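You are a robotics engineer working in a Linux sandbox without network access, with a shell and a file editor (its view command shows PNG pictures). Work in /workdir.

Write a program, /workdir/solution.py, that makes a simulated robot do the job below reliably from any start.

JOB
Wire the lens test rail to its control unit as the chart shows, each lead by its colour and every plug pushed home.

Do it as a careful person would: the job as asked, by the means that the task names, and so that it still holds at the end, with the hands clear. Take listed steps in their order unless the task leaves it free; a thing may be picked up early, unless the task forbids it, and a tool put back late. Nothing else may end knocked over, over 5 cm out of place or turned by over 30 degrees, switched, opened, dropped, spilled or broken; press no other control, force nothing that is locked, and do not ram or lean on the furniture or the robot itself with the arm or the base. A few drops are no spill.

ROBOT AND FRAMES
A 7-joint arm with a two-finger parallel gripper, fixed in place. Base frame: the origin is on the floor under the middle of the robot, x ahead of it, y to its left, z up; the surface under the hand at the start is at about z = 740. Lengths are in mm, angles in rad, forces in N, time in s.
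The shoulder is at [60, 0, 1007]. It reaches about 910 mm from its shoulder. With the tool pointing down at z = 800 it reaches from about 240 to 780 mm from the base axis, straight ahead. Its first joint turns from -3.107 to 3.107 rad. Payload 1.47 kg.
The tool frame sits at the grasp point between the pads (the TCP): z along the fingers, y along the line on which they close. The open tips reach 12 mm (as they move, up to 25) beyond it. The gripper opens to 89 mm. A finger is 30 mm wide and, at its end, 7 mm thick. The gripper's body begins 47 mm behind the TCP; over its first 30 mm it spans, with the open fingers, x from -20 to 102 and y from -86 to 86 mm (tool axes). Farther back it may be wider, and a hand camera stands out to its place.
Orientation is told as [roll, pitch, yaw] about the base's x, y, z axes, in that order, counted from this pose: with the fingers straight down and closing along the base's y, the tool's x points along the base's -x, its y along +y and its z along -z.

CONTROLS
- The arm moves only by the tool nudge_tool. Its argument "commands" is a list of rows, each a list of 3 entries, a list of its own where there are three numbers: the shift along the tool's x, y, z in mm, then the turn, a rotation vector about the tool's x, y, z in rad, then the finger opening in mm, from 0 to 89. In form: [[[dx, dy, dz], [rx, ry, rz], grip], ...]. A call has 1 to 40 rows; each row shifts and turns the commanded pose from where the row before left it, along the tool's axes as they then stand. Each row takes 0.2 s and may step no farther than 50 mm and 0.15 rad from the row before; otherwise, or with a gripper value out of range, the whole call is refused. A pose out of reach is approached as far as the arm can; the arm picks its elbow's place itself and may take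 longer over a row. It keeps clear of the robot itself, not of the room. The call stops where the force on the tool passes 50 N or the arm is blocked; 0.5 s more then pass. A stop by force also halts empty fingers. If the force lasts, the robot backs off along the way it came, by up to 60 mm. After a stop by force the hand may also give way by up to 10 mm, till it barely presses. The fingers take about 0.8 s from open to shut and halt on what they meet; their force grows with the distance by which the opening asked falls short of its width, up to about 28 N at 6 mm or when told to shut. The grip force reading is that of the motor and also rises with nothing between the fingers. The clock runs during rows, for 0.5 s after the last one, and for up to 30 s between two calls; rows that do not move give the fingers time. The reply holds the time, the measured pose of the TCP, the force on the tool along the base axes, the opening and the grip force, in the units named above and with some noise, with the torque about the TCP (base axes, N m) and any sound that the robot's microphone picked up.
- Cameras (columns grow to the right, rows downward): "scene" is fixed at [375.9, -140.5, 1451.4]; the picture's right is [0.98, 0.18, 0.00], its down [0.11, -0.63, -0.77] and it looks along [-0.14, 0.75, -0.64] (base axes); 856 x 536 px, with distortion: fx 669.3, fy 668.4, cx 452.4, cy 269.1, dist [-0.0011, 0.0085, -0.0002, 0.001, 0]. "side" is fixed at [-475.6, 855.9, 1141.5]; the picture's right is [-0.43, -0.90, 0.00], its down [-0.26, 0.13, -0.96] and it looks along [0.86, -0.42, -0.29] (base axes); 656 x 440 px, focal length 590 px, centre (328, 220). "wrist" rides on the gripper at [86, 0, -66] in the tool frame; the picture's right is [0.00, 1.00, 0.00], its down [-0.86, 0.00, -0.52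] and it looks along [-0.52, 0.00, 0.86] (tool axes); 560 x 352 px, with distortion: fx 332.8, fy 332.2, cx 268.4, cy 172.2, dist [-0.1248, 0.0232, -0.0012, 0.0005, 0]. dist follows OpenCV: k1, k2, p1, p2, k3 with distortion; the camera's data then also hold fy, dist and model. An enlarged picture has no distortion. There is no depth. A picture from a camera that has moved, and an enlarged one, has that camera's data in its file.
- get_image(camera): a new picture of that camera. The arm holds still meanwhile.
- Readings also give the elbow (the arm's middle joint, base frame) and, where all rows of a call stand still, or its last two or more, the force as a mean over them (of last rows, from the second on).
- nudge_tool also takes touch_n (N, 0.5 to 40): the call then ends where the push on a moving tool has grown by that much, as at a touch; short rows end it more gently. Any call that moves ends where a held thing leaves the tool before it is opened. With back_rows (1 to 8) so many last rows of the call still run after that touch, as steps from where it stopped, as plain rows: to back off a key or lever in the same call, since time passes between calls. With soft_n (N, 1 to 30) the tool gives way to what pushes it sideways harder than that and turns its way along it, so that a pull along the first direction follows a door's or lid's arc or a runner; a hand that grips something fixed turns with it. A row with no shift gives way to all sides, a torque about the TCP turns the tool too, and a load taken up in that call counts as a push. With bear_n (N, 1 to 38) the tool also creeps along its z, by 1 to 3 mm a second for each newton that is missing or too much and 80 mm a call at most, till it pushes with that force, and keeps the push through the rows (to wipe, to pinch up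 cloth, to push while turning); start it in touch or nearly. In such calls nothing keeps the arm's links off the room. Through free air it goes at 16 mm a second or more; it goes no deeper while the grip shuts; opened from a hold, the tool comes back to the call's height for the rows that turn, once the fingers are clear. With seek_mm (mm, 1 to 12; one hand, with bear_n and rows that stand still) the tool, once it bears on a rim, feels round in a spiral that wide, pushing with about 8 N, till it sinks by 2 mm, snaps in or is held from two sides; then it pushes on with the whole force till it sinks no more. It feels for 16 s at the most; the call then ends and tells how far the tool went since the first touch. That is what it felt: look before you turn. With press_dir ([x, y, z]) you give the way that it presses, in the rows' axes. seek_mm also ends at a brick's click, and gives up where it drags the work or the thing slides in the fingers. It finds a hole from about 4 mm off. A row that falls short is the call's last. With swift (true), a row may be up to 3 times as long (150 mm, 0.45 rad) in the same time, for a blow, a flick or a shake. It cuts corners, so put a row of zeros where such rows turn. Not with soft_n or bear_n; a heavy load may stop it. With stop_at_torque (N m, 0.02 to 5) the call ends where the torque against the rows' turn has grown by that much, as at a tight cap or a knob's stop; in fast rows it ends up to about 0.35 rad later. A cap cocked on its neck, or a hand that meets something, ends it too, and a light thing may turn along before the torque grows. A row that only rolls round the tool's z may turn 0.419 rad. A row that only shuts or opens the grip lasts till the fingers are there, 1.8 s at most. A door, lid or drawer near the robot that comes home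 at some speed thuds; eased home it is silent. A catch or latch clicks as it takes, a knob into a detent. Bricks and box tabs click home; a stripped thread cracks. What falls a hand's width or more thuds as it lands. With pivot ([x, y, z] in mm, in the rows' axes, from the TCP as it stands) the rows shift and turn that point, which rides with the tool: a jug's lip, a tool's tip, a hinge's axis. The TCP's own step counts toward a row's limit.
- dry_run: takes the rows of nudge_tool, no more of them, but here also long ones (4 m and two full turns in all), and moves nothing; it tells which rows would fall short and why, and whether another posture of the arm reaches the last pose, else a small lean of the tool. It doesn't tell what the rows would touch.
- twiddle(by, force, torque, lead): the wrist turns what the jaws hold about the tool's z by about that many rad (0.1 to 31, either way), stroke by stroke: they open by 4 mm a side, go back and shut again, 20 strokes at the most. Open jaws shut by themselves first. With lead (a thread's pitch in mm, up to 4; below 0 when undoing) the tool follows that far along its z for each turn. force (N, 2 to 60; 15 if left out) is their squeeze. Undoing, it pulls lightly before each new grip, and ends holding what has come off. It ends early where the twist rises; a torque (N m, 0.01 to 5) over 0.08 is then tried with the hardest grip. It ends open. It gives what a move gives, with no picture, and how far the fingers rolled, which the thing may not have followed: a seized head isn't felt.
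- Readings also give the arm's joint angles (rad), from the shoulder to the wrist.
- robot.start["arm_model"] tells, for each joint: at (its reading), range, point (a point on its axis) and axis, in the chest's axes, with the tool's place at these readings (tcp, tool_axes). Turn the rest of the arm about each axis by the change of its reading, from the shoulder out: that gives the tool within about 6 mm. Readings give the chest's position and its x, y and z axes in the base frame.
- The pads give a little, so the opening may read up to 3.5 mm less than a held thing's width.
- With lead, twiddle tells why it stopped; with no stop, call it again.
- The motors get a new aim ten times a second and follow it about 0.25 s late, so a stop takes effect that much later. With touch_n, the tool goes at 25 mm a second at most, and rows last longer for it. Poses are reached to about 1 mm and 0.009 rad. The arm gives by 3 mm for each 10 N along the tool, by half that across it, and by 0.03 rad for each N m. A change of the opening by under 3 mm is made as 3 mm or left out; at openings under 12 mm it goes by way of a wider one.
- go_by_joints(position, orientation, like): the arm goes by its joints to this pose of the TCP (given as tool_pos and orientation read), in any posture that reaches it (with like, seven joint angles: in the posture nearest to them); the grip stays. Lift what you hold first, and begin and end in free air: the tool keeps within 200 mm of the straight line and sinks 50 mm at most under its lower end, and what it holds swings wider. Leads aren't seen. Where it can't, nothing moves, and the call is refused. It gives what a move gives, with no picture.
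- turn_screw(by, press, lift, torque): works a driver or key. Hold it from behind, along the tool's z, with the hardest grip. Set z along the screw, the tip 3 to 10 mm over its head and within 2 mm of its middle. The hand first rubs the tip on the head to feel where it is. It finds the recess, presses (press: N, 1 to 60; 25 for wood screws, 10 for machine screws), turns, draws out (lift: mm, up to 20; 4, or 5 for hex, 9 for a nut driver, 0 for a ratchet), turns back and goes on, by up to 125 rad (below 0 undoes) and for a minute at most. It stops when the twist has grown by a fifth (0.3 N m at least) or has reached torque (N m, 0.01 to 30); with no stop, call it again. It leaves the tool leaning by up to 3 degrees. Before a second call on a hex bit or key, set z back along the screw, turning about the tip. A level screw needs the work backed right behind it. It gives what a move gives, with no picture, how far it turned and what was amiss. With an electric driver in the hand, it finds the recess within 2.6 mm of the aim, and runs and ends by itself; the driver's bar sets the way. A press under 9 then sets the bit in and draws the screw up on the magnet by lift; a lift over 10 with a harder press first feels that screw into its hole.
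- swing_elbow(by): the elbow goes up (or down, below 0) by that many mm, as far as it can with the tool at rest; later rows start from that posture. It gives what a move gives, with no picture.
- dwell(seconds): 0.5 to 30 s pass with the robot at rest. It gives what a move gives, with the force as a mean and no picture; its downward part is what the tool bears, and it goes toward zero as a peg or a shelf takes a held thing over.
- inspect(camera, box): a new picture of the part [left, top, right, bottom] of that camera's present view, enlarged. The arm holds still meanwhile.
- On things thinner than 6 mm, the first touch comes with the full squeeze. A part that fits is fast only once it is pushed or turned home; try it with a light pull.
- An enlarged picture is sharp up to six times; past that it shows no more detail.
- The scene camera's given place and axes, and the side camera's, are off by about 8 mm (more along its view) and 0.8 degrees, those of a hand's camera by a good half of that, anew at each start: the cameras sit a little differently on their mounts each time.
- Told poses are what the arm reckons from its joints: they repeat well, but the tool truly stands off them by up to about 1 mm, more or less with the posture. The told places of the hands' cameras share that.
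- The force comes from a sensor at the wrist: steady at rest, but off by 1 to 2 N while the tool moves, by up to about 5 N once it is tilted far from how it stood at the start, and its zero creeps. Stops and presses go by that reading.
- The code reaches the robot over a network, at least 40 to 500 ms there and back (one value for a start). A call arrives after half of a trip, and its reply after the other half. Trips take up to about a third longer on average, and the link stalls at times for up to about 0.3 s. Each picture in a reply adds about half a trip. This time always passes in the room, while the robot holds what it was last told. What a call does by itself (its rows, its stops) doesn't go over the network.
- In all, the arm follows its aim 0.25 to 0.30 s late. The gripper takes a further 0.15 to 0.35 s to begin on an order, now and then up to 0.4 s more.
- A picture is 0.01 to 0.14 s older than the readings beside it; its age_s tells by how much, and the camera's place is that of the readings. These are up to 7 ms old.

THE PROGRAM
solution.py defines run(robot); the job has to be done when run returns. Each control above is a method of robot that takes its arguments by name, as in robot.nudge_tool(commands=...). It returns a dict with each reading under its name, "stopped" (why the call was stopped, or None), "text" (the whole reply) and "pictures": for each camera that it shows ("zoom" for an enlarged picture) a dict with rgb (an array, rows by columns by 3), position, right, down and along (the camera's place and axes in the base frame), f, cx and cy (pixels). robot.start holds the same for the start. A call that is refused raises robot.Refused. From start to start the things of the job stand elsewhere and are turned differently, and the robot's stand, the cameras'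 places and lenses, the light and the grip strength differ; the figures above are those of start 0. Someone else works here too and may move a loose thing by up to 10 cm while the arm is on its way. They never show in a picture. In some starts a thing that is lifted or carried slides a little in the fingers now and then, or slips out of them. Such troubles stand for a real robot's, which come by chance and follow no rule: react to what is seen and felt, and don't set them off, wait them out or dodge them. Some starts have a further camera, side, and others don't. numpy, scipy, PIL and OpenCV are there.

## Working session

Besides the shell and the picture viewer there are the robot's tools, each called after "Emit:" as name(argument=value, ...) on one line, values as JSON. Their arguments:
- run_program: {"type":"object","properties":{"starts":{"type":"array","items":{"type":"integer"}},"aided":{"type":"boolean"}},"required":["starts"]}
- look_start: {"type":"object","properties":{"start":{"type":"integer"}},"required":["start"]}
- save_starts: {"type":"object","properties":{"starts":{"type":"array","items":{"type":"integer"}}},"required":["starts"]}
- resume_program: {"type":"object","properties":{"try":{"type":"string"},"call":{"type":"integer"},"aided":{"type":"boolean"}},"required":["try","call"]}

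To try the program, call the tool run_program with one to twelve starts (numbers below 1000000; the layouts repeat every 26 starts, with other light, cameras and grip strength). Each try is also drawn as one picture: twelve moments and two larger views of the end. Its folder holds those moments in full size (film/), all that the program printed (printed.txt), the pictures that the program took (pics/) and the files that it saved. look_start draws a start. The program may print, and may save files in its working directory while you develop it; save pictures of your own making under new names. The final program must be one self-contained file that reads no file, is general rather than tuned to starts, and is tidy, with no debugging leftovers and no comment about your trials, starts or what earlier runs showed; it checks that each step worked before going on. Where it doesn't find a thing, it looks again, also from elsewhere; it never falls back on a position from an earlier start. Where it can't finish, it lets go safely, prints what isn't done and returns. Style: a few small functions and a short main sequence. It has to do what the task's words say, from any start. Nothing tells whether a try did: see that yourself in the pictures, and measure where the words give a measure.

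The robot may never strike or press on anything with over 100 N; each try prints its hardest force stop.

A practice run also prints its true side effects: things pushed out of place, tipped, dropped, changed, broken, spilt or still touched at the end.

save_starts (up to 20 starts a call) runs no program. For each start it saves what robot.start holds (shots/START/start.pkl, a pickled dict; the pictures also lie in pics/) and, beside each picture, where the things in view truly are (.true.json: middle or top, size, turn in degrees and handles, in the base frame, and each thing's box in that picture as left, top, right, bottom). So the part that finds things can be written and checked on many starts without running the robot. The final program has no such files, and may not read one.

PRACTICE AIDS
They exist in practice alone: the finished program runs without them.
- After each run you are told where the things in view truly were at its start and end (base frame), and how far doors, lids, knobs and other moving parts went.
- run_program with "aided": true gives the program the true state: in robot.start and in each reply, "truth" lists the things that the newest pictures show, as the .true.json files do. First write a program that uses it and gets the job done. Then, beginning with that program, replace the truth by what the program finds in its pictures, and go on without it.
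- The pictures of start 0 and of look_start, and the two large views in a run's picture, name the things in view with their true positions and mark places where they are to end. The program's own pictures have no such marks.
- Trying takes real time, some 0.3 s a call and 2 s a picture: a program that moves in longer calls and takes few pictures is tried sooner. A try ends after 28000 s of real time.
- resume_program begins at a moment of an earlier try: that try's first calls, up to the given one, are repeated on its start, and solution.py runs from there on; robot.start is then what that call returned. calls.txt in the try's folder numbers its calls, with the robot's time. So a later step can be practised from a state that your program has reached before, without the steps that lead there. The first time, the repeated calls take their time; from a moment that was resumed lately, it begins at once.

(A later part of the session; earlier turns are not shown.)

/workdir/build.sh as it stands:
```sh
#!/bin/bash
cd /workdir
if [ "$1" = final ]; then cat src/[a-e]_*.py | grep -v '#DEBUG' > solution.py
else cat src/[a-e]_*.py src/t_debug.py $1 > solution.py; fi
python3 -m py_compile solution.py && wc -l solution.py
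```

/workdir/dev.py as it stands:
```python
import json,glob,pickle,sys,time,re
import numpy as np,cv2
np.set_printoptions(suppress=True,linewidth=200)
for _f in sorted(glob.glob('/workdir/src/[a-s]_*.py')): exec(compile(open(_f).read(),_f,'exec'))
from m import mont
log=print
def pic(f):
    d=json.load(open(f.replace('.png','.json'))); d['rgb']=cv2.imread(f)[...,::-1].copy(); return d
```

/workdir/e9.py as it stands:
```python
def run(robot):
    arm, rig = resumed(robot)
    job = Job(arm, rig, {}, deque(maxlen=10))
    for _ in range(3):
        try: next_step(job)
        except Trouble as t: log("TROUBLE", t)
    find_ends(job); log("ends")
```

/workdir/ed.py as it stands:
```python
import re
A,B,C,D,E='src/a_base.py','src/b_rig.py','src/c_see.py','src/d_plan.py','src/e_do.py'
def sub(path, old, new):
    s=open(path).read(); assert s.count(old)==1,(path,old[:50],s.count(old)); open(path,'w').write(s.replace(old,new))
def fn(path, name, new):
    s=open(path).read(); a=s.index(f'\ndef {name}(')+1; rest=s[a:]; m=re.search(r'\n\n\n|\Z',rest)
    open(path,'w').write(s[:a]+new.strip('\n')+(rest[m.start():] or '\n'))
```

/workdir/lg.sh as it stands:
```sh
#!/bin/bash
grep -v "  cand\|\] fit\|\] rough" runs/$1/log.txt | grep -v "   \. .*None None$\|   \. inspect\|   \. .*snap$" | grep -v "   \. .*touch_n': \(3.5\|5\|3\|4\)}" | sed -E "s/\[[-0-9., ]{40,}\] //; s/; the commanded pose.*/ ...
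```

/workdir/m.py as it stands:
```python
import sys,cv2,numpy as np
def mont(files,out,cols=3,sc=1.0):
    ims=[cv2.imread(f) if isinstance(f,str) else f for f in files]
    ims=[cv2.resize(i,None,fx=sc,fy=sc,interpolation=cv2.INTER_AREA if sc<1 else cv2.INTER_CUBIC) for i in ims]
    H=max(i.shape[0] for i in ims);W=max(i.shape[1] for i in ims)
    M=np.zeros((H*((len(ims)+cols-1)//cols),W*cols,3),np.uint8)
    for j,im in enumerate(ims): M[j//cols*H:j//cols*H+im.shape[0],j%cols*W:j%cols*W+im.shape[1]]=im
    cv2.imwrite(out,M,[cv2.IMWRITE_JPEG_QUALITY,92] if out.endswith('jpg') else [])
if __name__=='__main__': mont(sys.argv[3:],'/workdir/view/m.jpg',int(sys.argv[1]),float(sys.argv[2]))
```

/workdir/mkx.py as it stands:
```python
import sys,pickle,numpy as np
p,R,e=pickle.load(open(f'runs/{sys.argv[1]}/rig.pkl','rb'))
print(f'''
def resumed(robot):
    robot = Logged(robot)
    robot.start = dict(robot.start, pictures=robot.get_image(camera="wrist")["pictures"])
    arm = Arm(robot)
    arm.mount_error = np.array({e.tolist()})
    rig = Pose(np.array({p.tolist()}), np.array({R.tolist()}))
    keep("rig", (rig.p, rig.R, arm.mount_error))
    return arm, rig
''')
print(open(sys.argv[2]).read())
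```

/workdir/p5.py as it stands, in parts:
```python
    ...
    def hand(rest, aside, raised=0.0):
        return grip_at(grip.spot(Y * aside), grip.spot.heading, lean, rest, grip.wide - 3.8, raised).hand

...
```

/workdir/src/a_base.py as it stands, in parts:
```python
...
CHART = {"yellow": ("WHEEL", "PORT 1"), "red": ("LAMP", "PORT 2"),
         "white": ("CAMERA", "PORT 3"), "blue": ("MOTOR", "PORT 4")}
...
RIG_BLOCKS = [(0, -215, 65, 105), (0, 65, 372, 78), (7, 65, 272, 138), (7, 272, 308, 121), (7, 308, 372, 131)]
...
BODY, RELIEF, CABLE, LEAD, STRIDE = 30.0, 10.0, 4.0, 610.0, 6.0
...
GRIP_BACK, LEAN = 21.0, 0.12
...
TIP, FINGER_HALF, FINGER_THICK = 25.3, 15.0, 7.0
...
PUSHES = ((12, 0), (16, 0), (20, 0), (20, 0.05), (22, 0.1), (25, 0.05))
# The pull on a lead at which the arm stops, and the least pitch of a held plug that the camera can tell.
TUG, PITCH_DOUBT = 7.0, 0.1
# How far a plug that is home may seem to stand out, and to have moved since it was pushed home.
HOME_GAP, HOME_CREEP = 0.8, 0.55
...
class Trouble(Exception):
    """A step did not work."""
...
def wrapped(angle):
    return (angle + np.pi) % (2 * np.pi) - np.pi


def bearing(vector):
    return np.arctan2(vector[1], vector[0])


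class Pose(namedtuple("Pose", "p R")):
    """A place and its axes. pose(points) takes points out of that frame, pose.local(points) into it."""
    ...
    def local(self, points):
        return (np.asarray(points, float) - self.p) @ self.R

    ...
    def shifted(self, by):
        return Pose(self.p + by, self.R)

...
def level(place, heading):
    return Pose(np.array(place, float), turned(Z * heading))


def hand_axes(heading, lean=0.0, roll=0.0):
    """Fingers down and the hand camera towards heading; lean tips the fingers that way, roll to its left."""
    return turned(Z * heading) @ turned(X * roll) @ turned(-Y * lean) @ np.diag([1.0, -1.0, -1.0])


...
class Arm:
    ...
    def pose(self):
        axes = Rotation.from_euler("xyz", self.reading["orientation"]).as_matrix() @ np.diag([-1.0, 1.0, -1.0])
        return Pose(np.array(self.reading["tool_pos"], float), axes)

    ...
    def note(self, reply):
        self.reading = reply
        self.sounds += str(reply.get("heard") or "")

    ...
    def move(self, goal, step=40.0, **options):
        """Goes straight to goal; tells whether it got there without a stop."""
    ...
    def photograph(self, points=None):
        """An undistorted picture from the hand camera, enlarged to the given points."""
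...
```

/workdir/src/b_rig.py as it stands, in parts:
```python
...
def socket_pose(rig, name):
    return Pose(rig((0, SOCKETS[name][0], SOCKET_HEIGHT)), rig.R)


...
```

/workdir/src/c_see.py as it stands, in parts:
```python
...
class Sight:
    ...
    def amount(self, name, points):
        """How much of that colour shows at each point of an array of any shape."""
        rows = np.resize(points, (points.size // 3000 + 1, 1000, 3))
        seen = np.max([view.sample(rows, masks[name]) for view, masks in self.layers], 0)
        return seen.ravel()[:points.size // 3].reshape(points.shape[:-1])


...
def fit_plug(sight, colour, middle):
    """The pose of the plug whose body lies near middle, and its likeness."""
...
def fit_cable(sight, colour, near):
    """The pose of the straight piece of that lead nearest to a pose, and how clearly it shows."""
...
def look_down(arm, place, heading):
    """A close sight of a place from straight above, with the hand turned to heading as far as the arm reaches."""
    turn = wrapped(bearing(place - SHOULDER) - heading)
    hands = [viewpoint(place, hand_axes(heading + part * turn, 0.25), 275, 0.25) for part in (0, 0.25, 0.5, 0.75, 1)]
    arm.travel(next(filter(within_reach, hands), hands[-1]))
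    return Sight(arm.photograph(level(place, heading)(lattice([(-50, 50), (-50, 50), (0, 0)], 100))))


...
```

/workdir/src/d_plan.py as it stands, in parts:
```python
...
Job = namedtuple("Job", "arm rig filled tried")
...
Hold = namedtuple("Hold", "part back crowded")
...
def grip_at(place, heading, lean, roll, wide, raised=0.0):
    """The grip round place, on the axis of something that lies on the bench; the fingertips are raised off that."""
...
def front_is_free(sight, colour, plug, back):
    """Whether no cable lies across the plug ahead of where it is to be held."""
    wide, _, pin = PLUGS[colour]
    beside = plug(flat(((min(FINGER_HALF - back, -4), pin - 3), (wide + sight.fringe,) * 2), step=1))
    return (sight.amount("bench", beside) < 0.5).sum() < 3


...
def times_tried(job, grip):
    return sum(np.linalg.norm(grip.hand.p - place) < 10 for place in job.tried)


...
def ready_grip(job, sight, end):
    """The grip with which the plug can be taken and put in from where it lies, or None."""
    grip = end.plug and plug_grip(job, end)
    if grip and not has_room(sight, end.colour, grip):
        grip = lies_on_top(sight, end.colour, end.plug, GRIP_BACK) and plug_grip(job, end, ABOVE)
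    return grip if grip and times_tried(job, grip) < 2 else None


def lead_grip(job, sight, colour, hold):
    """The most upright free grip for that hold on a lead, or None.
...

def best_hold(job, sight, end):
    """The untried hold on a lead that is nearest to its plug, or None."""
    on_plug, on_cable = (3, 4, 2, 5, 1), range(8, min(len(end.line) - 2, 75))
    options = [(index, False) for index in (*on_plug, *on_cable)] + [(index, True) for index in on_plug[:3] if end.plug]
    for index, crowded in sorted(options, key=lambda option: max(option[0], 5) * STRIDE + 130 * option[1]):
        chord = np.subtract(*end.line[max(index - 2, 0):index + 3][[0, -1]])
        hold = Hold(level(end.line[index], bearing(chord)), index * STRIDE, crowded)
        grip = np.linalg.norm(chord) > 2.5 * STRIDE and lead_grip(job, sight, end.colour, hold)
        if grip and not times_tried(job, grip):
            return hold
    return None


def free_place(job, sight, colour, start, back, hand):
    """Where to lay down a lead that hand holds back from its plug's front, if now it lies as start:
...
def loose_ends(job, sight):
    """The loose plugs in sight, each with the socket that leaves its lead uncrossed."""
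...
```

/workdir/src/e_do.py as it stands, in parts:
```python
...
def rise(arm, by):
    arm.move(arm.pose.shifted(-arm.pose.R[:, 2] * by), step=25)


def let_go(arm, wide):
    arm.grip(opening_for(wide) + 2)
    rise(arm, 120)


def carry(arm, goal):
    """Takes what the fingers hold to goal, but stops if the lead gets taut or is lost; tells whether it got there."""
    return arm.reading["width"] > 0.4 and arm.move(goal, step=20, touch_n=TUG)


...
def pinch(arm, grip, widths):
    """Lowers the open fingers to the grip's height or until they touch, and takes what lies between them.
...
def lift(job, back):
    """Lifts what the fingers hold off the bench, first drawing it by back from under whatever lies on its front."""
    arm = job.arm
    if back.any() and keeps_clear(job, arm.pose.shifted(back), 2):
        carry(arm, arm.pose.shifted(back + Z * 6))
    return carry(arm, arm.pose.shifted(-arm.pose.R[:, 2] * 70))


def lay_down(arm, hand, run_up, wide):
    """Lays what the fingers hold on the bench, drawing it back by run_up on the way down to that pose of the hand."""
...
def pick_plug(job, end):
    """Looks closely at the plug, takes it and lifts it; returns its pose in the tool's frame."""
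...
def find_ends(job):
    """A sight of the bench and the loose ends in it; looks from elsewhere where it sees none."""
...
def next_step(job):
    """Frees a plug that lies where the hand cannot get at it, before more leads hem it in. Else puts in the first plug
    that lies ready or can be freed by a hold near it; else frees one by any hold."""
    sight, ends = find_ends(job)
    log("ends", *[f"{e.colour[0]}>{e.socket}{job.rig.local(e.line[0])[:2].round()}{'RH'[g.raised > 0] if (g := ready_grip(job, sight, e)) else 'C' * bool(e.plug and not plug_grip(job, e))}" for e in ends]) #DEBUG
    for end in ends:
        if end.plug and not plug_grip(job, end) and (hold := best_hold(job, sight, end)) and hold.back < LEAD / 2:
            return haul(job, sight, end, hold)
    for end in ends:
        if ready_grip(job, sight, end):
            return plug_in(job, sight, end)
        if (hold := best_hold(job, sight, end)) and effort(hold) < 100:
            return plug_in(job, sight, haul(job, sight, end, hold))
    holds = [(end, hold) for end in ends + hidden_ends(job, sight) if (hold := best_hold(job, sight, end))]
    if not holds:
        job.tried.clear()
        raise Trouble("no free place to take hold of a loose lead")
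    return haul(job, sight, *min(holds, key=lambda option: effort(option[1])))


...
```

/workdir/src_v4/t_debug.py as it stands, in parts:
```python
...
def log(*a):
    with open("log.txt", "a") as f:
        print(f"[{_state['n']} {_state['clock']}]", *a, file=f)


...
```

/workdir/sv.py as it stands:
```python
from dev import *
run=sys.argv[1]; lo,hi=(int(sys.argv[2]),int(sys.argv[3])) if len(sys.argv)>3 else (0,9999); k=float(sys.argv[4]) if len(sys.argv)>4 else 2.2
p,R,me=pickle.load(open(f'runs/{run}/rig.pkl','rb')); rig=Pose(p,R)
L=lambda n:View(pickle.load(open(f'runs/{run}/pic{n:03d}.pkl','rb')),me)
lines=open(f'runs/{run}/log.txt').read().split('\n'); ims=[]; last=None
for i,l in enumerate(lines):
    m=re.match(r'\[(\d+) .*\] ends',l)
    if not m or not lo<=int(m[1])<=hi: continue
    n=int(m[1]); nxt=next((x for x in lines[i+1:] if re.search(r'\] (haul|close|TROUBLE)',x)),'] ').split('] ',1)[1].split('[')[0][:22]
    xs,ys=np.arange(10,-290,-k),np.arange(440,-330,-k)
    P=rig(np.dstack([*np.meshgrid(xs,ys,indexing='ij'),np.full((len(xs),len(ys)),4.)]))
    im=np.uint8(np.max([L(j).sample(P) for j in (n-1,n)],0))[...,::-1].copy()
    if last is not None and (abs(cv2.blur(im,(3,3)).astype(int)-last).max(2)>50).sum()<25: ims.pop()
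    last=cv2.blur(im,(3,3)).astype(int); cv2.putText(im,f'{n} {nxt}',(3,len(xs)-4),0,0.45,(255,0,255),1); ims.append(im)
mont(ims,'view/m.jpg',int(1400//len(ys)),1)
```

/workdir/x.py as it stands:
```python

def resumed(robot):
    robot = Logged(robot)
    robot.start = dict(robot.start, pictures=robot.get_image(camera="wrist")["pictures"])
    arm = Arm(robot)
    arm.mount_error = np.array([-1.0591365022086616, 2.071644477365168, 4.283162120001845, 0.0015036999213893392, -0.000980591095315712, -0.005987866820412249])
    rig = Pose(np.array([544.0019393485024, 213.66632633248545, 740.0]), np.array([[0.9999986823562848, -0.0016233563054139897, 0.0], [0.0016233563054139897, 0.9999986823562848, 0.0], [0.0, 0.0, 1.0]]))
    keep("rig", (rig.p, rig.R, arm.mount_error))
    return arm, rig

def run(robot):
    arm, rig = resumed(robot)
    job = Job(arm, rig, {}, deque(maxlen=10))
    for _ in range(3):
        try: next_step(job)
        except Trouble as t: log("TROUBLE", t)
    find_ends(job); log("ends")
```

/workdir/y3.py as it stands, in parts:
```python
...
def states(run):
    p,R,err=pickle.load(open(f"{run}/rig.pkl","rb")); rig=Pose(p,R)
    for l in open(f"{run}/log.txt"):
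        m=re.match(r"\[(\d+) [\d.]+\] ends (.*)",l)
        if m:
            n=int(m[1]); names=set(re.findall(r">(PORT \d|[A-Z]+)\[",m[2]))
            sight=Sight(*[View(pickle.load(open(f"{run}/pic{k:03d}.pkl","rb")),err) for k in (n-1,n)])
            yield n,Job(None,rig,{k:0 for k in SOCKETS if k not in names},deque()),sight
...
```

Emit:
resume_program(try="028_start96", call=21)

```text
start 96: the program ran to its end; ended at 138 s after 65 calls; force stops 0; side effects: none; picture: runs/032_start96/film.png
truly, at the start (base frame, mm): yellow lead middle [466.0, 43.0, 742.0]; yellow plug middle [468.0, 201.0, 746.0], turned -10.0 degrees; yellow plug middle [516.0, 192.0, 746.0], turned -10.0 degrees; red lead middle [474.0, 514.0, 743.0]; red plug middle [477.0, 356.0, 746.0], turned -170.0 degrees; red plug middle [525.0, 365.0, 746.0], turned -170.0 degrees; white lead middle [341.0, 70.0, 742.0]; white plug middle [339.0, 227.0, 745.0], turned -8.0 degrees; white plug middle [387.0, 221.0, 745.0], turned -8.0 degrees; blue lead middle [388.0, 500.0, 743.0]; blue plug middle [311.0, 359.0, 746.0], turned 159.0 degrees; blue plug middle [356.0, 344.0, 746.0], turned 160.0 degrees
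truly, at the end (base frame, mm): yellow lead middle [453.0, 91.0, 743.0]; yellow plug middle [468.0, 203.0, 747.0], turned -23.0 degrees; yellow plug middle [453.0, 267.0, 747.0], turned -10.0 degrees; red lead middle [444.0, 503.0, 744.0]; red plug middle [476.0, 356.0, 747.0], turned -170.0 degrees; red plug middle [432.0, 346.0, 747.0], turned -172.0 degrees; white lead middle [341.0, 70.0, 742.0]; white plug middle [339.0, 227.0, 745.0], turned -8.0 degrees; white plug middle [387.0, 221.0, 745.0], turned -8.0 degrees; blue lead middle [388.0, 500.0, 743.0]; blue plug middle [310.0, 359.0, 747.0], turned 159.0 degrees; blue plug middle [356.0, 344.0, 747.0], turned 160.0 degrees
```

```bash
cd /workdir; ./lg.sh 032_start96 130 | grep -v "push \|gap \|free place\|in hand"
```

```text
5 ends r>LAMP[-19,136]C w>PORT 3[-157,22]R y>PORT 1[-27,-6]C b>MOTOR[-194,118]R w>CAMERA[-205,28]R b>PORT 4[-239,133]R y>WHEEL[-75
5 haul red 18.0 False [-22,154,2] [0,-0.48]
12 touched -0.29 0.0
15 lowest -1.49 roll -0.48 [0.3 0.2 0.9]
16 width 11.5
26 ends w>PORT 3[-157,22]R y>PORT 1[-27,-6]C b>MOTOR[-194,118]R y>WHEEL[-75,2]R r>PORT 2[-112,117]R r>PORT 2[-67,128]R w>CAMERA[-2
26 haul yellow 18.0 False [-30,-24,2] [0,-0.43]
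33 touched -0.09 0.0
36 lowest -1.79 roll -0.48 [1,-0.1 1.7]
37 width 11.3
38 'touch_n': 7.0} [498.5, 192.0, 773.3] [0.3, -0.1, -0.1] 0.0 stopped in row 1: the held thing left the tool
44 ends r>LAMP[-112,117]R w>PORT 3[-157,22]R y>PORT 1[-27,-6]C b>MOTOR[-194,119]R w>CAMERA[-205,29]R b>PORT 4[-240,134]R y>WHEEL[-
44 haul yellow 30.0 False [-32,-35,2] [0,-0.43]
51 touched -0.39 0.0
54 lowest -1.79 roll -0.43 [0.7 -0.1 0.8]
55 width 12.4
65 ends
```

```bash
cd /workdir; cat > e10.py <<'EOF'
def run(robot):
    arm, rig = resumed(robot)
    job = Job(arm, rig, {}, deque(maxlen=10))
    sight, ends = find_ends(job)
    end = next(e for e in ends if e.colour == "yellow" and ready_grip(job, sight, e))
    pick_plug(job, end)
    lay_down(arm, grip_at(rig((-130, -50, 6.5)), rig.heading + 1.9, LEAN, 0, 6.5).hand, 0 * X, 6.5)
    sight, ends = find_ends(job)
    log("ends")
    end = min((e for e in ends if e.colour == "yellow"), key=lambda e: rig.local(e.plug.p)[0])
    for index in range(45, 8, -1):
        if index + 3 > len(end.line): continue
        part = level(end.line[index], bearing(end.line[index - 2] - end.line[index + 2]))
        grip = lead_grip(job, sight, "yellow", Hold(part, index * 6, False))
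        if grip and rig.local(part.p)[0] < -65: break
    print(index, rig.local(part.p).round(), np.degrees(wrapped(grip.hand.heading - rig.heading)).round())
    close = look_down(arm, part.p, grip.hand.heading)
    part, _ = fit_cable(close, "yellow", part)
    pinch(arm, lead_grip(job, close, "yellow", Hold(part, 100, False)), (0.5, 9))
    arm.move(arm.pose.shifted(Z * 4)); zero = arm.force
    def rep():
        print(rig.local(arm.pose.p)[:2].round().astype(int), round(float(np.linalg.norm(arm.force - zero)), 1), end=" | ")
    arm.move(Pose(rig((-100, -185, 29)), arm.pose.R), step=10, touch_n=4)
    rep(); print(np.degrees(wrapped(arm.pose.heading - rig.heading)).round())
    for k in range(40):
        arm.move(arm.pose.shifted(-rig.R[:, 0] * 5), step=3)
        if np.linalg.norm(arm.force - zero) > 4: break
    rep(); arm.photograph()
    for k in range(25):
        arm.move(arm.pose.shifted(-rig.R[:, 0] * 3), step=2); rep()
        if np.linalg.norm(arm.force - zero) > 42: break
    arm.note(robot.dwell(seconds=20)); rep()
    print(arm.reading["width"], arm.sounds)
    arm.move(arm.pose.shifted(rig.R[:, 0] * 20))
    let_go(arm, 3.5)
    sight, ends = find_ends(job)
    log("ends", *[e.socket for e in ends])
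EOF
python3 mkx.py 023_start64 e10.py > x.py && ./build.sh x.py
```

```text
1217 solution.py
```

Emit:
resume_program(try="023_start64", call=21)

```text
start 64: the program ran to its end; ended at 164 s after 70 calls; force stops 0; side effects: none; picture: runs/033_start64/film.png
truly, at the start (base frame, mm): yellow lead middle [568.0, 128.0, 743.0]; yellow plug middle [532.0, 281.0, 746.0], turned 5.0 degrees; yellow plug middle [581.0, 285.0, 746.0], turned 4.0 degrees; red lead middle [472.0, 539.0, 742.0]; red plug middle [482.0, 381.0, 746.0], turned -168.0 degrees; red plug middle [529.0, 391.0, 746.0], turned -168.0 degrees; white lead middle [397.0, 94.0, 742.0]; white plug middle [395.0, 252.0, 745.0], turned -8.0 degrees; white plug middle [442.0, 245.0, 745.0], turned -8.0 degrees; blue lead middle [347.0, 517.0, 740.0]; blue plug middle [386.0, 362.0, 746.0], turned -156.0 degrees; blue plug middle [430.0, 381.0, 746.0], turned -156.0 degrees
truly, at the end (base frame, mm): yellow lead middle [513.0, 104.0, 746.0]; yellow plug middle [493.0, 161.0, 749.0], turned -47.0 degrees; yellow plug middle [582.0, 285.0, 747.0], turned 5.0 degrees; red lead middle [472.0, 539.0, 742.0]; red plug middle [482.0, 381.0, 746.0], turned -168.0 degrees; red plug middle [529.0, 391.0, 746.0], turned -168.0 degrees; white lead middle [397.0, 94.0, 742.0]; white plug middle [395.0, 252.0, 745.0], turned -8.0 degrees; white plug middle [442.0, 245.0, 745.0], turned -8.0 degrees; blue lead middle [347.0, 517.0, 740.0]; blue plug middle [386.0, 362.0, 746.0], turned -156.0 degrees; blue plug middle [430.0, 381.0, 746.0], turned -156.0 degrees
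35 [ -67. -137.    2.] 123.0
[-100 -185] 1.2 | 116.0
[-103 -185] 4.0 | [-104 -185] 7.4 | [-105 -185] 10.7 | [-107 -185] 12.4 | [-108 -184] 15.2 | [-109 -184] 17.8 | [-113 -184] 17.8 | [-114 -184] 19.5 | [-118 -184] 19.7 | [-119 -183] 21.2 | [-123 -182] 21.5 | [-124 -182] 23.4 | [-127 -182] 23.3 | [-129 -182] 25.7 | [-131 -182] 26.2 | [-131 -181] 29.1 | [-139 -181] 22.2 | [-148 -181] 13.3 | [-152 -181] 12.6 | [-155 -181] 11.2 | [-161 -182] 8.1 | [-164 -182] 7.7 | [-168 -182] 6.7 | [-170 -181] 6.3 | [-177 -182] 0.5 | [-180 -183] 0.4 | [-180 -183] 0.4 | 3.5
```

```bash
cd /workdir; python3 sv.py 033_start64 0 999 1.2; ls runs/033_start64; cat runs/033_start64/printed.txt | tail -3 | cut -c1-200
```

```text
calls.txt
film
film.png
log.txt
pic004.pkl
pic005.pkl
pic008.pkl
pic023.pkl
pic024.pkl
pic027.pkl
pic037.pkl
pic068.pkl
pic069.pkl
pics
printed.txt
rig.pkl
solution.py
35 [ -67. -137.    2.] 123.0
[-100 -185] 1.2 | 116.0
[-103 -185] 4.0 | [-104 -185] 7.4 | [-105 -185] 10.7 | [-107 -185] 12.4 | [-108 -184] 15.2 | [-109 -184] 17.8 | [-113 -184] 17.8 | [-114 -184] 19.5 | [-118 -184] 19.7 | [-119 -183] 21.2 | [-123 -182] 
```

View /workdir/view/m.jpg

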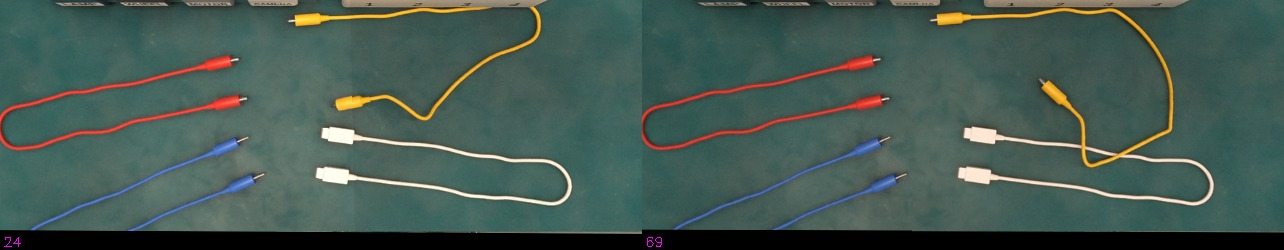

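View /workdir/runs/033_start64/film.png

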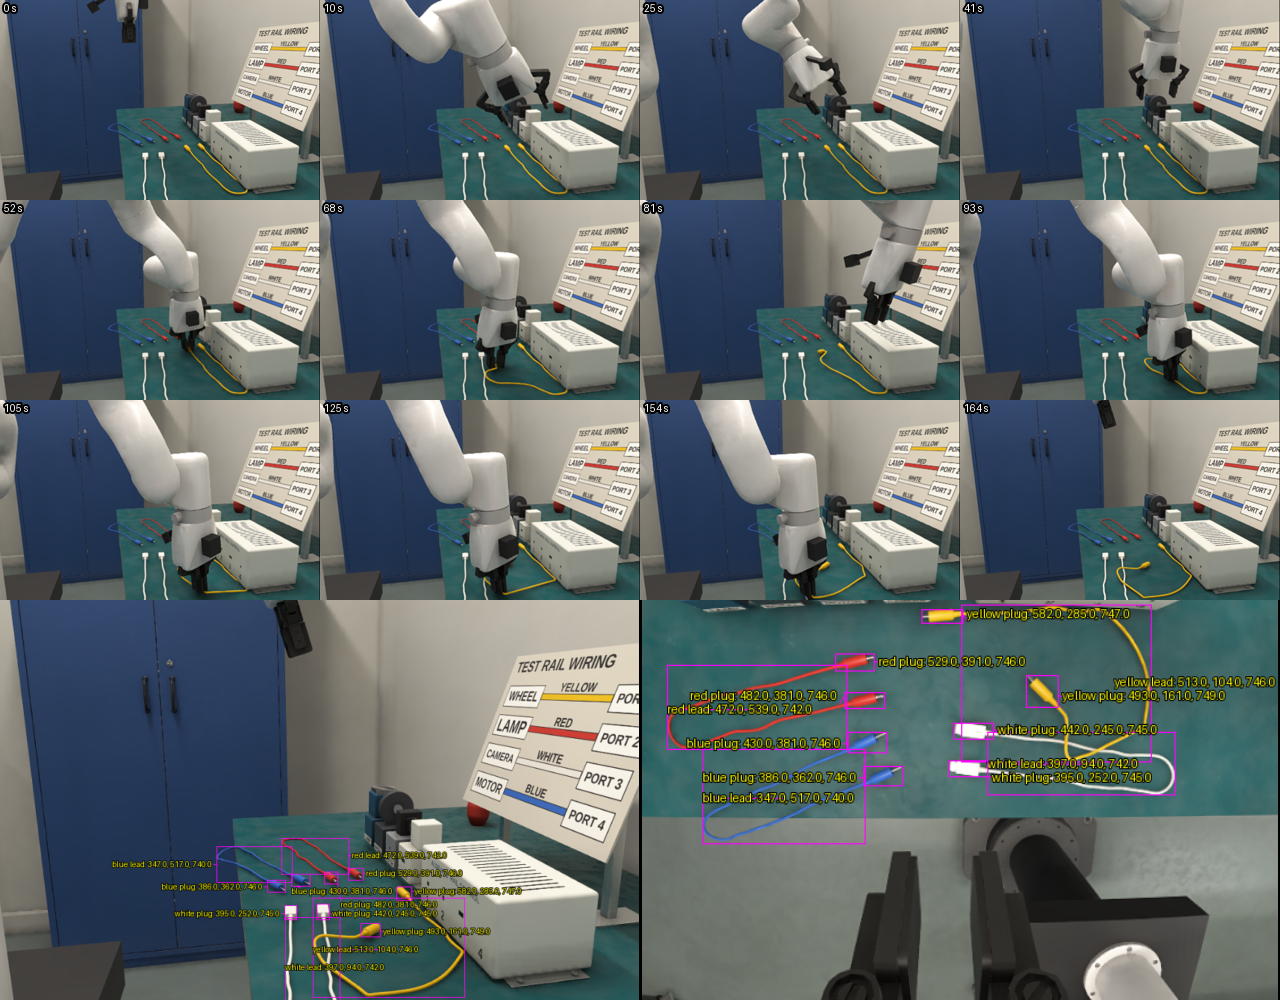

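```bash
cd /workdir; ./build.sh; cat > y8.py <<'EOF'
from y3 import *
from multiprocessing import Pool
def one(run):
    out=[]
    for k,(n,job,sight) in enumerate(states(run)):
        if k>3 and "64" not in run: break
        for e in loose_ends(job,sight):
            if any(name in job.filled for name in CHART[e.colour]): continue
            L=job.rig.local(e.line); seen=sight.amount(e.colour,e.line)
            if L[:,0].max()>-6:
                i=L[:,0].argmax(); out.append(f"{run[5:]} {n} {e.colour} len{len(L)} max {L[i,:2].round(1)} i{i} n>-1:{(L[:,0]>-1).sum()} n>1:{(L[:,0]>1).sum()} hidden:{((L[:,0]>-3)&(seen<.5)).sum()}")
    return "\n".join(out)
if __name__=="__main__":
  with Pool(2) as P: print("\n".join(r for r in P.map(one,sorted(glob.glob("runs/02[1-38]_*"))+["runs/033_start64"]) if r))
EOF
time python3 y8.py
```

```text
1169 solution.py
022_start53 25 red len102 max [  9.4 409.7] i43 n>-1:17 n>1:15 hidden:0
022_start53 25 red len102 max [  9.7 413.5] i59 n>-1:17 n>1:16 hidden:0
022_start54 25 yellow len44 max [  12.2 -336.9] i43 n>-1:9 n>1:7 hidden:1
022_start54 53 yellow len44 max [  12.6 -336.5] i43 n>-1:10 n>1:7 hidden:1
022_start54 84 yellow len44 max [  11.7 -336.2] i43 n>-1:9 n>1:7 hidden:1
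023_start60 25 red len102 max [ -6.  378.8] i46 n>-1:0 n>1:0 hidden:0
023_start60 25 red len102 max [ -5.7 376.6] i57 n>-1:0 n>1:0 hidden:0
023_start64 25 yellow len102 max [  11.7 -175.1] i59 n>-1:20 n>1:11 hidden:10
023_start64 25 yellow len102 max [   9.6 -175.3] i44 n>-1:19 n>1:11 hidden:9
023_start64 53 yellow len102 max [  11.8 -175.2] i59 n>-1:22 n>1:11 hidden:10
023_start64 53 yellow len102 max [  10.7 -168.8] i43 n>-1:20 n>1:11 hidden:10
023_start64 80 yellow len102 max [  11.8 -175.6] i59 n>-1:20 n>1:14 hidden:14
023_start64 80 yellow len102 max [  13.4 -174.5] i44 n>-1:21 n>1:14 hidden:14
023_start64 109 yellow len102 max [  11.6 -175.7] i59 n>-1:18 n>1:14 hidden:14
023_start64 109 yellow len102 max [  13.1 -168.6] i43 n>-1:20 n>1:13 hidden:14
023_start64 138 yellow len102 max [  12.7 -169.5] i60 n>-1:20 n>1:14 hidden:14
023_start64 138 yellow len102 max [  11.4 -168.7] i43 n>-1:20 n>1:13 hidden:14
023_start64 166 yellow len102 max [  11.8 -174.2] i59 n>-1:19 n>1:14 hidden:17
023_start64 166 yellow len102 max [  13.3 -162.1] i42 n>-1:21 n>1:14 hidden:17
023_start64 212 yellow len102 max [  14.8 -170.9] i60 n>-1:17 n>1:14 hidden:16
023_start64 212 yellow len102 max [  11.7 -162.7] i42 n>-1:21 n>1:14 hidden:17
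023_start64 234 yellow len54 max [  -3.3 -183.7] i53 n>-1:0 n>1:0 hidden:0
023_start64 234 yellow len47 max [ -0.4 -68.9] i26 n>-1:4 n>1:0 hidden:4
023_start64 238 yellow len54 max [  -3.  -184.4] i53 n>-1:0 n>1:0 hidden:1
023_start64 238 yellow len47 max [ -0.6 -62.5] i25 n>-1:4 n>1:0 hidden:3
023_start64 260 yellow len47 max [ -0.7 -62.4] i25 n>-1:3 n>1:0 hidden:4
023_start64 260 yellow len54 max [  -3.5 -186.4] i53 n>-1:0 n>1:0 hidden:0
023_start64 283 yellow len47 max [ -0.7 -62.6] i25 n>-1:3 n>1:0 hidden:4
023_start64 283 yellow len54 max [  -3.8 -183.1] i53 n>-1:0 n>1:0 hidden:0
023_start64 322 yellow len47 max [ -0.5 -68.3] i26 n>-1:5 n>1:0 hidden:4
023_start64 322 yellow len54 max [  -4.5 -183.3] i53 n>-1:0 n>1:0 hidden:0
023_start64 346 yellow len47 max [ -1.4 -56.5] i24 n>-1:0 n>1:0 hidden:4
023_start64 346 yellow len52 max [  -1.5 -115.4] i39 n>-1:0 n>1:0 hidden:2
023_start64 367 yellow len48 max [ -0.5 -68.5] i26 n>-1:5 n>1:0 hidden:4
023_start64 367 yellow len54 max [  -5.1 -185.7] i53 n>-1:0 n>1:0 hidden:0
023_start64 390 yellow len36 max [   1.1 -122. ] i35 n>-1:6 n>1:1 hidden:4
023_start64 390 yellow len54 max [  -4.8 -183.7] i53 n>-1:0 n>1:0 hidden:0
028_start100 46 red len102 max [ 12.3 399.6] i49 n>-1:10 n>1:9 hidden:0
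028_start100 46 red len102 max [ 12.9 399.9] i53 n>-1:10 n>1:9 hidden:0
028_start103 25 red len102 max [ 11.4 454.6] i56 n>-1:23 n>1:19 hidden:0
028_start103 25 red len102 max [ 11.2 442.4] i44 n>-1:23 n>1:20 hidden:0
028_start95 25 yellow len102 max [  25.3 -277.9] i46 n>-1:19 n>1:18 hidden:0
028_start95 25 yellow len102 max [  25.3 -279.2] i56 n>-1:19 n>1:17 hidden:0
028_start95 25 blue len102 max [  7.1 297.9] i58 n>-1:14 n>1:11 hidden:3
028_start95 25 blue len102 max [  7.1 307. ] i47 n>-1:15 n>1:11 hidden:3
028_start95 46 yellow len102 max [  26.8 -283.7] i47 n>-1:19 n>1:18 hidden:0
028_start95 46 yellow len102 max [  26.6 -273.5] i57 n>-1:19 n>1:17 hidden:0
028_start95 77 yellow len102 max [  26.8 -277.2] i46 n>-1:19 n>1:18 hidden:0
028_start95 77 yellow len102 max [  26.6 -280.1] i56 n>-1:19 n>1:17 hidden:0
028_start97 25 red len102 max [ 13.1 440.4] i46 n>-1:18 n>1:16 hidden:0
028_start97 25 red len102 max [ 12.7 437.1] i57 n>-1:17 n>1:16 hidden:0
028_start97 46 red len102 max [  8.2 393.5] i54 n>-1:8 n>1:7 hidden:0
028_start97 46 red len102 max [  8.1 394.3] i49 n>-1:8 n>1:7 hidden:0
028_start97 67 red len102 max [  7.4 394.4] i49 n>-1:8 n>1:7 hidden:0
028_start97 67 red len102 max [  7.9 387.4] i55 n>-1:8 n>1:7 hidden:0
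real	2m4.659s
user	3m40.765s
sys	0m2.561s
```

```bash
cd /workdir; cat > p8.py <<'EOF'
from ed import *
fn(D,"best_hold",'''
def first_hold(job, sight, end, options):
    """The first untried hold among the options (index along the lead, crowded) for which there is a grip, or None."""
    for index, crowded in options:
        chord = np.subtract(*end.line[max(index - 2, 0):index + 3][[0, -1]])
        hold = Hold(level(end.line[index], bearing(chord)), index * STRIDE, crowded)
        grip = np.linalg.norm(chord) > 2.5 * STRIDE and lead_grip(job, sight, end.colour, hold)
        if grip and not times_tried(job, grip):
            return hold
    return None


def best_hold(job, sight, end):
    """The hold on a lead that is nearest to its plug, or None."""
    on_plug, on_cable = (3, 4, 2, 5, 1), range(8, min(len(end.line) - 2, 75))
    options = [(index, False) for index in (*on_plug, *on_cable)] + [(index, True) for index in on_plug[:3] if end.plug]
    return first_hold(job, sight, end, sorted(options, key=lambda option: effort(max(option[0], 5) * STRIDE, option[1])))


def caught_at(job, sight, end):
    """The index at which the cable of a lead that is in no socket vanishes under the rig, or 0 if it does not."""
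    x, y, _ = job.rig.local(end.line).T
    at_rig = (x > -6) & (y > RIG_BLOCKS[0][1] + 25) & (y < RIG_BLOCKS[-1][2] - 15)
    hidden = at_rig & (sight.amount(end.colour, end.line) < 0.5)
    if job.filled.keys() & CHART[end.colour]:
        return 0
    return hidden.argmax() if hidden.sum() > 5 else (len(x) - 1) * (at_rig[-1] and len(x) * STRIDE < LEAD - 100)
''')
fn(D,"effort",'''
def effort(back, crowded):
    return back + 130 * crowded
''')
sub(E,"effort(hold) < 100","effort(*hold[1:]) < 100")
sub(E,"effort(option[1])","effort(*option[1][1:])")
sub(E,""" and hold.back < LEAD / 2:""",":")
fn(E,"haul",'''
def confirm(job, sight, end, hold):
    """Looks closely at a hold on a lead; returns that sight, the pose of the part to be held and the grip for it."""
    hand = lead_grip(job, sight, end.colour, hold).hand
    log("haul", end.colour, hold.back, hold.crowded, job.rig.local(hold.part.p).round(), hand.R[2, :2].round(2)) #DEBUG
    job.tried.append(hand.p)
    close = look_down(job.arm, hold.part.p, hand.heading)
    if hold.back <= BODY:
        plug, clear = fit_plug(close, end.colour, end.line[2:4].mean(0))
        part = level(plug(-X * hold.back), plug.heading)
    else:
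        part, clear = fit_cable(close, end.colour, hold.part)
    grip = lead_grip(job, close, end.colour, hold._replace(part=part))
    if clear < 0.5 or not grip:
        raise Trouble(f"the {end.colour} lead does not lie free where it was seen")
    return close, part, grip


def haul(job, sight, end, hold):
    """Lifts or drags a plug that cannot be taken as it lies, by that hold on its lead, onto free bench.
    Returns the end as it should then lie."""
    arm, back, (close, part, grip) = job.arm, hold.back, confirm(job, sight, end, hold)
    covered = back > BODY or not front_is_free(close, end.colour, Pose(part(X * back), part.R), back)
    height = np.clip(min(back, LEAD - back) + 25, 75, 260)
    for name in job.filled.keys() & CHART[end.colour]:
        span = np.linalg.norm(part.p - socket_pose(job.rig, name).p)
        height = min(height, np.sqrt(max((LEAD - back - 80) ** 2 - span ** 2, 75 ** 2)))
    drag = np.clip(back - height - 30, 0, 120)
    lying = part if back <= BODY else level(part.p, bearing(end.line[0] - part.p))
    hand, plug = free_place(job, sight, end.colour, level(lying(-X * drag), lying.heading), back - drag, grip.hand)
    pinch(arm, grip, (2 * grip.wide - 3 if back <= BODY else 0.5, 2 * grip.wide + 1.5))
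    if lift(job, -part.R[:, 0] * 25 * covered) and height > 80:
        carry(arm, arm.pose.shifted(Z * (height - 75)))
    lay_down(arm, hand, plug.R[:, 0] * np.clip(back - 60, 0, height) * (drag == 0), grip.wide)
    return end._replace(plug=plug)


def pull_free(job, sight, end, hold, index):
    """Draws a cable that is caught under the rig at that index out from there, slowly and along the bench.
    The fingers stand across the pull, so that the cable does not slide through them."""
    arm, (_, part, grip), caught = job.arm, confirm(job, sight, end, hold), end.line[index]
    length = index * STRIDE - hold.back
    slant = np.arccos(min(200 / (length + 60), 1)) * np.sign((caught - part.p) @ job.rig.R[:, 1])
    way = level(caught + Z * (TIP + 15), job.rig.heading + np.pi + slant)
    axes = hand_axes(grip.hand.heading + wrapped(2 * (way.heading - grip.hand.heading) + np.pi) / 2)
    pinch(arm, grip, (0.5, 2 * grip.wide + 1.5))
    rise(arm, 15)
    carry(arm, Pose(way(X * max(length - 40, 80)), axes))
    arm.move(Pose(way(X * (length + 60)), axes), step=2, touch_n=WRENCH)
    log("pulled", job.rig.local(arm.pose.p).round(), arm.force, arm.reading["width"]) #DEBUG
    arm.move(arm.pose.shifted(-way.R[:, 0] * 30), step=10)
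    let_go(arm, grip.wide)
''')
sub(E,"""    for end in ends:
        if end.plug and not plug_grip""","""    for end in ends:
        index = caught_at(job, sight, end)
        if hold := first_hold(job, sight, end, [(nearer, False) for nearer in range(index - 10, 7, -1)]):
            return pull_free(job, sight, end, hold, index)
    for end in ends:
        if end.plug and not plug_grip""")
sub(A,"""# The pull on a lead at which the arm stops, and the least pitch of a held plug that the camera can tell.
TUG, PITCH_DOUBT = 7.0, 0.1
""","""# The pull at which the arm stops when it carries a lead, and when it draws a cable from under the rig.
TUG, WRENCH = 7.0, 34.0
# The least pitch of a held plug that the camera can tell.
PITCH_DOUBT = 0.1
""")
EOF
python3 p8.py; sed -i 's/range(3)/range(4)/' e9.py; python3 mkx.py 023_start64 e9.py > x.py && ./build.sh x.py
```

```text
1232 solution.py
```

Emit:
resume_program(try="023_start64", call=21)

```text
start 64: the program ran to its end; ended at 273 s after 124 calls; force stops 0; side effects: none; picture: runs/034_start64/film.png
truly, at the start (base frame, mm): yellow lead middle [568.0, 128.0, 743.0]; yellow plug middle [532.0, 281.0, 746.0], turned 5.0 degrees; yellow plug middle [581.0, 285.0, 746.0], turned 4.0 degrees; red lead middle [472.0, 539.0, 742.0]; red plug middle [482.0, 381.0, 746.0], turned -168.0 degrees; red plug middle [529.0, 391.0, 746.0], turned -168.0 degrees; white lead middle [397.0, 94.0, 742.0]; white plug middle [395.0, 252.0, 745.0], turned -8.0 degrees; white plug middle [442.0, 245.0, 745.0], turned -8.0 degrees; blue lead middle [347.0, 517.0, 740.0]; blue plug middle [386.0, 362.0, 746.0], turned -156.0 degrees; blue plug middle [430.0, 381.0, 746.0], turned -156.0 degrees
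truly, at the end (base frame, mm): yellow lead middle [564.0, 143.0, 742.0]; yellow plug middle [487.0, 259.0, 747.0], turned -45.0 degrees; yellow plug middle [581.0, 285.0, 747.0], turned 5.0 degrees; red lead middle [462.0, 555.0, 750.0]; red plug middle [481.0, 384.0, 747.0], turned -168.0 degrees; red plug middle [580.0, 547.0, 788.0], turned -90.0 degrees; white lead middle [404.0, 72.0, 751.0]; white plug middle [395.0, 251.0, 745.0], turned -8.0 degrees; white plug middle [579.0, 102.0, 788.0], turned -90.0 degrees; blue lead middle [412.0, 494.0, 753.0]; blue plug middle [387.0, 362.0, 747.0], turned -153.0 degrees; blue plug middle [582.0, 399.0, 788.0], turned -90.0 degrees
```

```bash
cd /workdir; ./lg.sh 034_start64 150 | grep -v "push \|gap \|in hand"; grep "'touch_n': 34" runs/034_start64/log.txt | cut -c1-250; python3 sv.py 034_start64 0 999 1.7
```

```text
5 ends r>LAMP[-62,162]R w>PORT 3[-150,46]R y>PORT 1[-15,86]C b>MOTOR[-159,154]R w>CAMERA[-198,53]R r>PORT 2[-109,152]R b>PORT 4[-203,135]H y>WHEEL[-63
5 haul yellow 66.0 False [-58,16,2] [0.1 -0.1]
12 touched -0.09 0.0
13 lowest 0.81 roll -0.1 [0.5 0,0.2]
14 width 3.3
17 'touch_n': 34.0} [440.4, 246.9, 780.7] [3.6, -5.4, -0.1] 3.3 stopped in row 34: touch
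17 pulled [-155,32,41] [3.6 -5.4 -0.1] 3.3
24 ends y>PORT 1[-15,86]C r>LAMP[-62,162]R b>MOTOR[-159,154]R w>PORT 3[-150,46] w>CAMERA[-198,53]R b>PORT 4[-203,135]H y>WHEEL[-96,56]R r>PORT 2[-109,
24 free place [-95,110,6] 0.0 101.0
27 close red LAMP (array([-62.9, 162.3, 6.5]), -78.0)
31 touched 0.29 0.0
32 lowest 1.29 roll 0.0 [0.6 0.1 0.3]
33 width 12.8
52 ends y>PORT 1[-15,86]C b>MOTOR[-160,155]R w>PORT 3[-150,46] w>CAMERA[-198,53]R b>PORT 4[-203,136]H y>WHEEL[-96,56]R r>PORT 2[-110,154]R
52 free place [-95,120,6] 0.0 34.0
55 close blue MOTOR (array([-159.6, 154.7, 6.5]), -66.7)
59 touched 0.09 0.0
60 lowest 1.09 roll 0.0 [0.3 -0.1 0.3]
61 width 12.8
80 ends y>PORT 1[-15,87]C w>PORT 3[-150,46] w>CAMERA[-198,53]R b>PORT 4[-201,136]H y>WHEEL[-96,56]R r>PORT 2[-110,155]R
80 haul white 54.0 False [-157,-7,2] [0,0]
83 free place [-115,-50,5] 82.0 46.0
87 touched 0.1 0.0
88 lowest 1.1 roll 0.0 [0,0,0]
89 width 5.9
96 free place [-95,-110,5] 0.0 7.0
99 close white PORT 3 (array([-118.2, -49,, 5,]), 91.6)
103 touched -0.11 0.0
104 lowest 1.09 roll 0.0 [-0.3 0.3 0,]
105 width 16.7
113 'bear_n': 8, 'press_dir': [0.99, 0.0, 0.11], 'pivot': [30.73, 0.0, 26.67], 'seek_mm': 4} [569.6, 100.7, 810.9] [-0.7, 0.5, -0.2] 16.7 stopped in r
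124 ends
[17 64.2]    . nudge {'commands': 40, 'touch_n': 34.0} [440.4, 246.9, 780.7] [0.833, 0.283, -0.243, 2.299, 0.061, 0.579, 3.087] [3.6, -5.4, -0.1] 3.3 stopped in row 34: the force on the tool changed by as much as was asked; the commanded pose now lie
```

View /workdir/view/m.jpg

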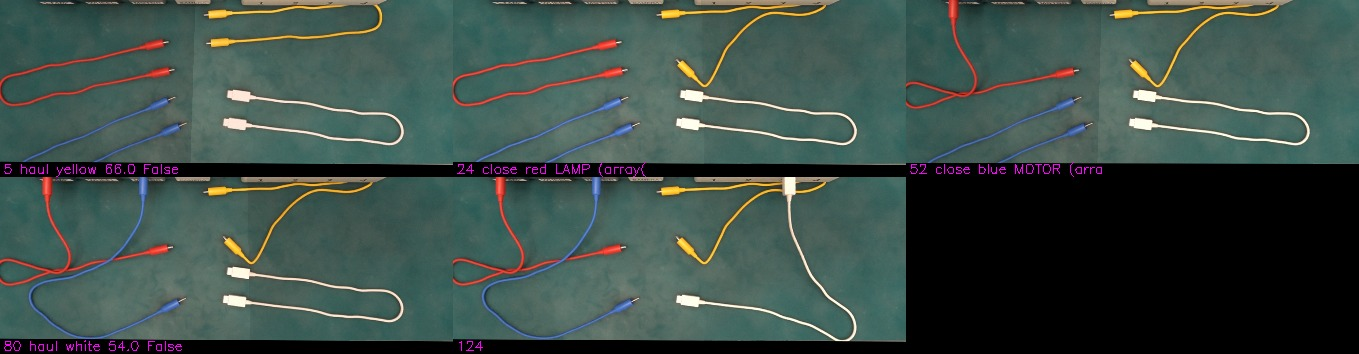

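```bash
cd /workdir; cat > p9.py <<'EOF'
from ed import *
fn(E,"pull_free",'''
def pull_free(job, sight, end, hold, index):
    """Draws a cable that is caught under the rig at that index straight out from there, slowly and along the bench.
    The fingers stand across the pull, so that the cable does not slide through them."""
    arm, (_, part, grip), length = job.arm, confirm(job, sight, end, hold), index * STRIDE - hold.back
    way = level(end.line[index] + Z * (TIP + 15), job.rig.heading + np.pi)
    axes = hand_axes(job.rig.heading + np.copysign(np.pi / 2, wrapped(grip.hand.heading - job.rig.heading)))
    slack, taut = (Pose(way(X * np.clip(length + more, 85, 210)), axes) for more in (-25, 100))
    pinch(arm, grip, (0.5, 2 * grip.wide + 1.5))
    rise(arm, 15)
    carry(arm, slack)
    if length < 170:
        arm.move(taut, step=1.5, touch_n=WRENCH)
    log("pulled", length, job.rig.local(arm.pose.p).round(), arm.force, arm.reading["width"]) #DEBUG
    arm.move(arm.pose.shifted(-way.R[:, 0] * 10 - Z * 10), step=10)
    let_go(arm, grip.wide)
''')
sub(D,"at_rig = (x > -6)","at_rig = (x > -8)")
sub(A,"7.0, 34.0","7.0, 36.0")
EOF
python3 p9.py; python3 mkx.py 023_start64 e9.py > x.py && ./build.sh x.py
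```

```text
1232 solution.py
```

Emit:
resume_program(try="023_start64", call=21)

```text
start 64: the program ran to its end; ended at 212 s after 80 calls; force stops 0; side effects: none; picture: runs/035_start64/film.png
truly, at the start (base frame, mm): yellow lead middle [568.0, 128.0, 743.0]; yellow plug middle [532.0, 281.0, 746.0], turned 5.0 degrees; yellow plug middle [581.0, 285.0, 746.0], turned 4.0 degrees; red lead middle [472.0, 539.0, 742.0]; red plug middle [482.0, 381.0, 746.0], turned -168.0 degrees; red plug middle [529.0, 391.0, 746.0], turned -168.0 degrees; white lead middle [397.0, 94.0, 742.0]; white plug middle [395.0, 252.0, 745.0], turned -8.0 degrees; white plug middle [442.0, 245.0, 745.0], turned -8.0 degrees; blue lead middle [347.0, 517.0, 740.0]; blue plug middle [386.0, 362.0, 746.0], turned -156.0 degrees; blue plug middle [430.0, 381.0, 746.0], turned -156.0 degrees
truly, at the end (base frame, mm): yellow lead middle [449.0, 300.0, 763.0]; yellow plug middle [551.0, 398.0, 747.0], turned 176.0 degrees; yellow plug middle [306.0, 356.0, 671.0], turned 80.0 degrees; red lead middle [472.0, 539.0, 742.0]; red plug middle [482.0, 381.0, 746.0], turned -168.0 degrees; red plug middle [529.0, 391.0, 746.0], turned -168.0 degrees; white lead middle [397.0, 94.0, 742.0]; white plug middle [395.0, 252.0, 745.0], turned -8.0 degrees; white plug middle [442.0, 245.0, 745.0], turned -8.0 degrees; blue lead middle [347.0, 517.0, 740.0]; blue plug middle [386.0, 362.0, 747.0], turned -156.0 degrees; blue plug middle [430.0, 381.0, 746.0], turned -156.0 degrees
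```

```bash
cd /workdir; ./lg.sh 035_start64 150 | grep -v "push \|gap \|in hand\|touched\|lowest"; python3 sv.py 035_start64 0 999 1.7
```

```text
5 ends r>LAMP[-63,163]R w>PORT 3[-150,46]R y>PORT 1[-15,86]C b>MOTOR[-159,155]R w>CAMERA[-198,53]R r>PORT 2[-109,152]R b>PORT 4[-203,135]H y>WHEEL[-63
5 haul yellow 66.0 False [-58,17,2] [0.1 -0.1]
14 width 3.3
16 pulled 276.0 [-200,-186,41] [-0.1 0.3 0,] 3.3
23 ends r>LAMP[-62,162]R w>PORT 3[-150,46]R y>PORT 1[-15,86]C b>MOTOR[-159,155]R w>CAMERA[-198,53]R r>PORT 2[-109,152]R b>PORT 4[-203,136]H y>WHEEL[-1
23 haul yellow 282.0 False [-28,-233,2] [0,0]
32 width 2.9
34 'touch_n': 7.0} [559.1, -4.1, 783.2] [0.8, 0.3, -0.1] 2.4 stopped in row 5: touch
37 pulled 60.0 [-152,-187,42] [0.5 0.1 0,] 1.5
44 ends r>LAMP[-63,162]R w>PORT 3[-150,46]R y>PORT 1[-12,85]C b>MOTOR[-159,154]R w>CAMERA[-198,52]R r>PORT 2[-110,152]R b>PORT 4[-203,135]H y>WHEEL[-1
44 haul yellow 270.0 False [-51,-176,2] [0.1 0.1]
47 free place [-75,90,6] 81.0 35.0
53 width 0.4
55 TROUBLE the fingers did not take what they should
59 ends r>LAMP[-63,163]R w>PORT 3[-150,46]R y>PORT 1[-12,85]C b>MOTOR[-159,155]R w>CAMERA[-198,53]R r>PORT 2[-110,152]R b>PORT 4[-203,135]H y>WHEEL[-1
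59 haul yellow 288.0 False [-62,-189,2] [0,0]
62 free place [-105,60,6] 102.0 25.0
68 width 3.3
77 ,go_by {'position': [412.61, 279.5, 1141.53], 'orientation': [0.0, 0.3, 3.14], 'like': [0.72, 0.3, 0.0, 1.8, 0.0, 1.1, 0.72]} [413.3, 278.4, 1140.8
80 ends
```

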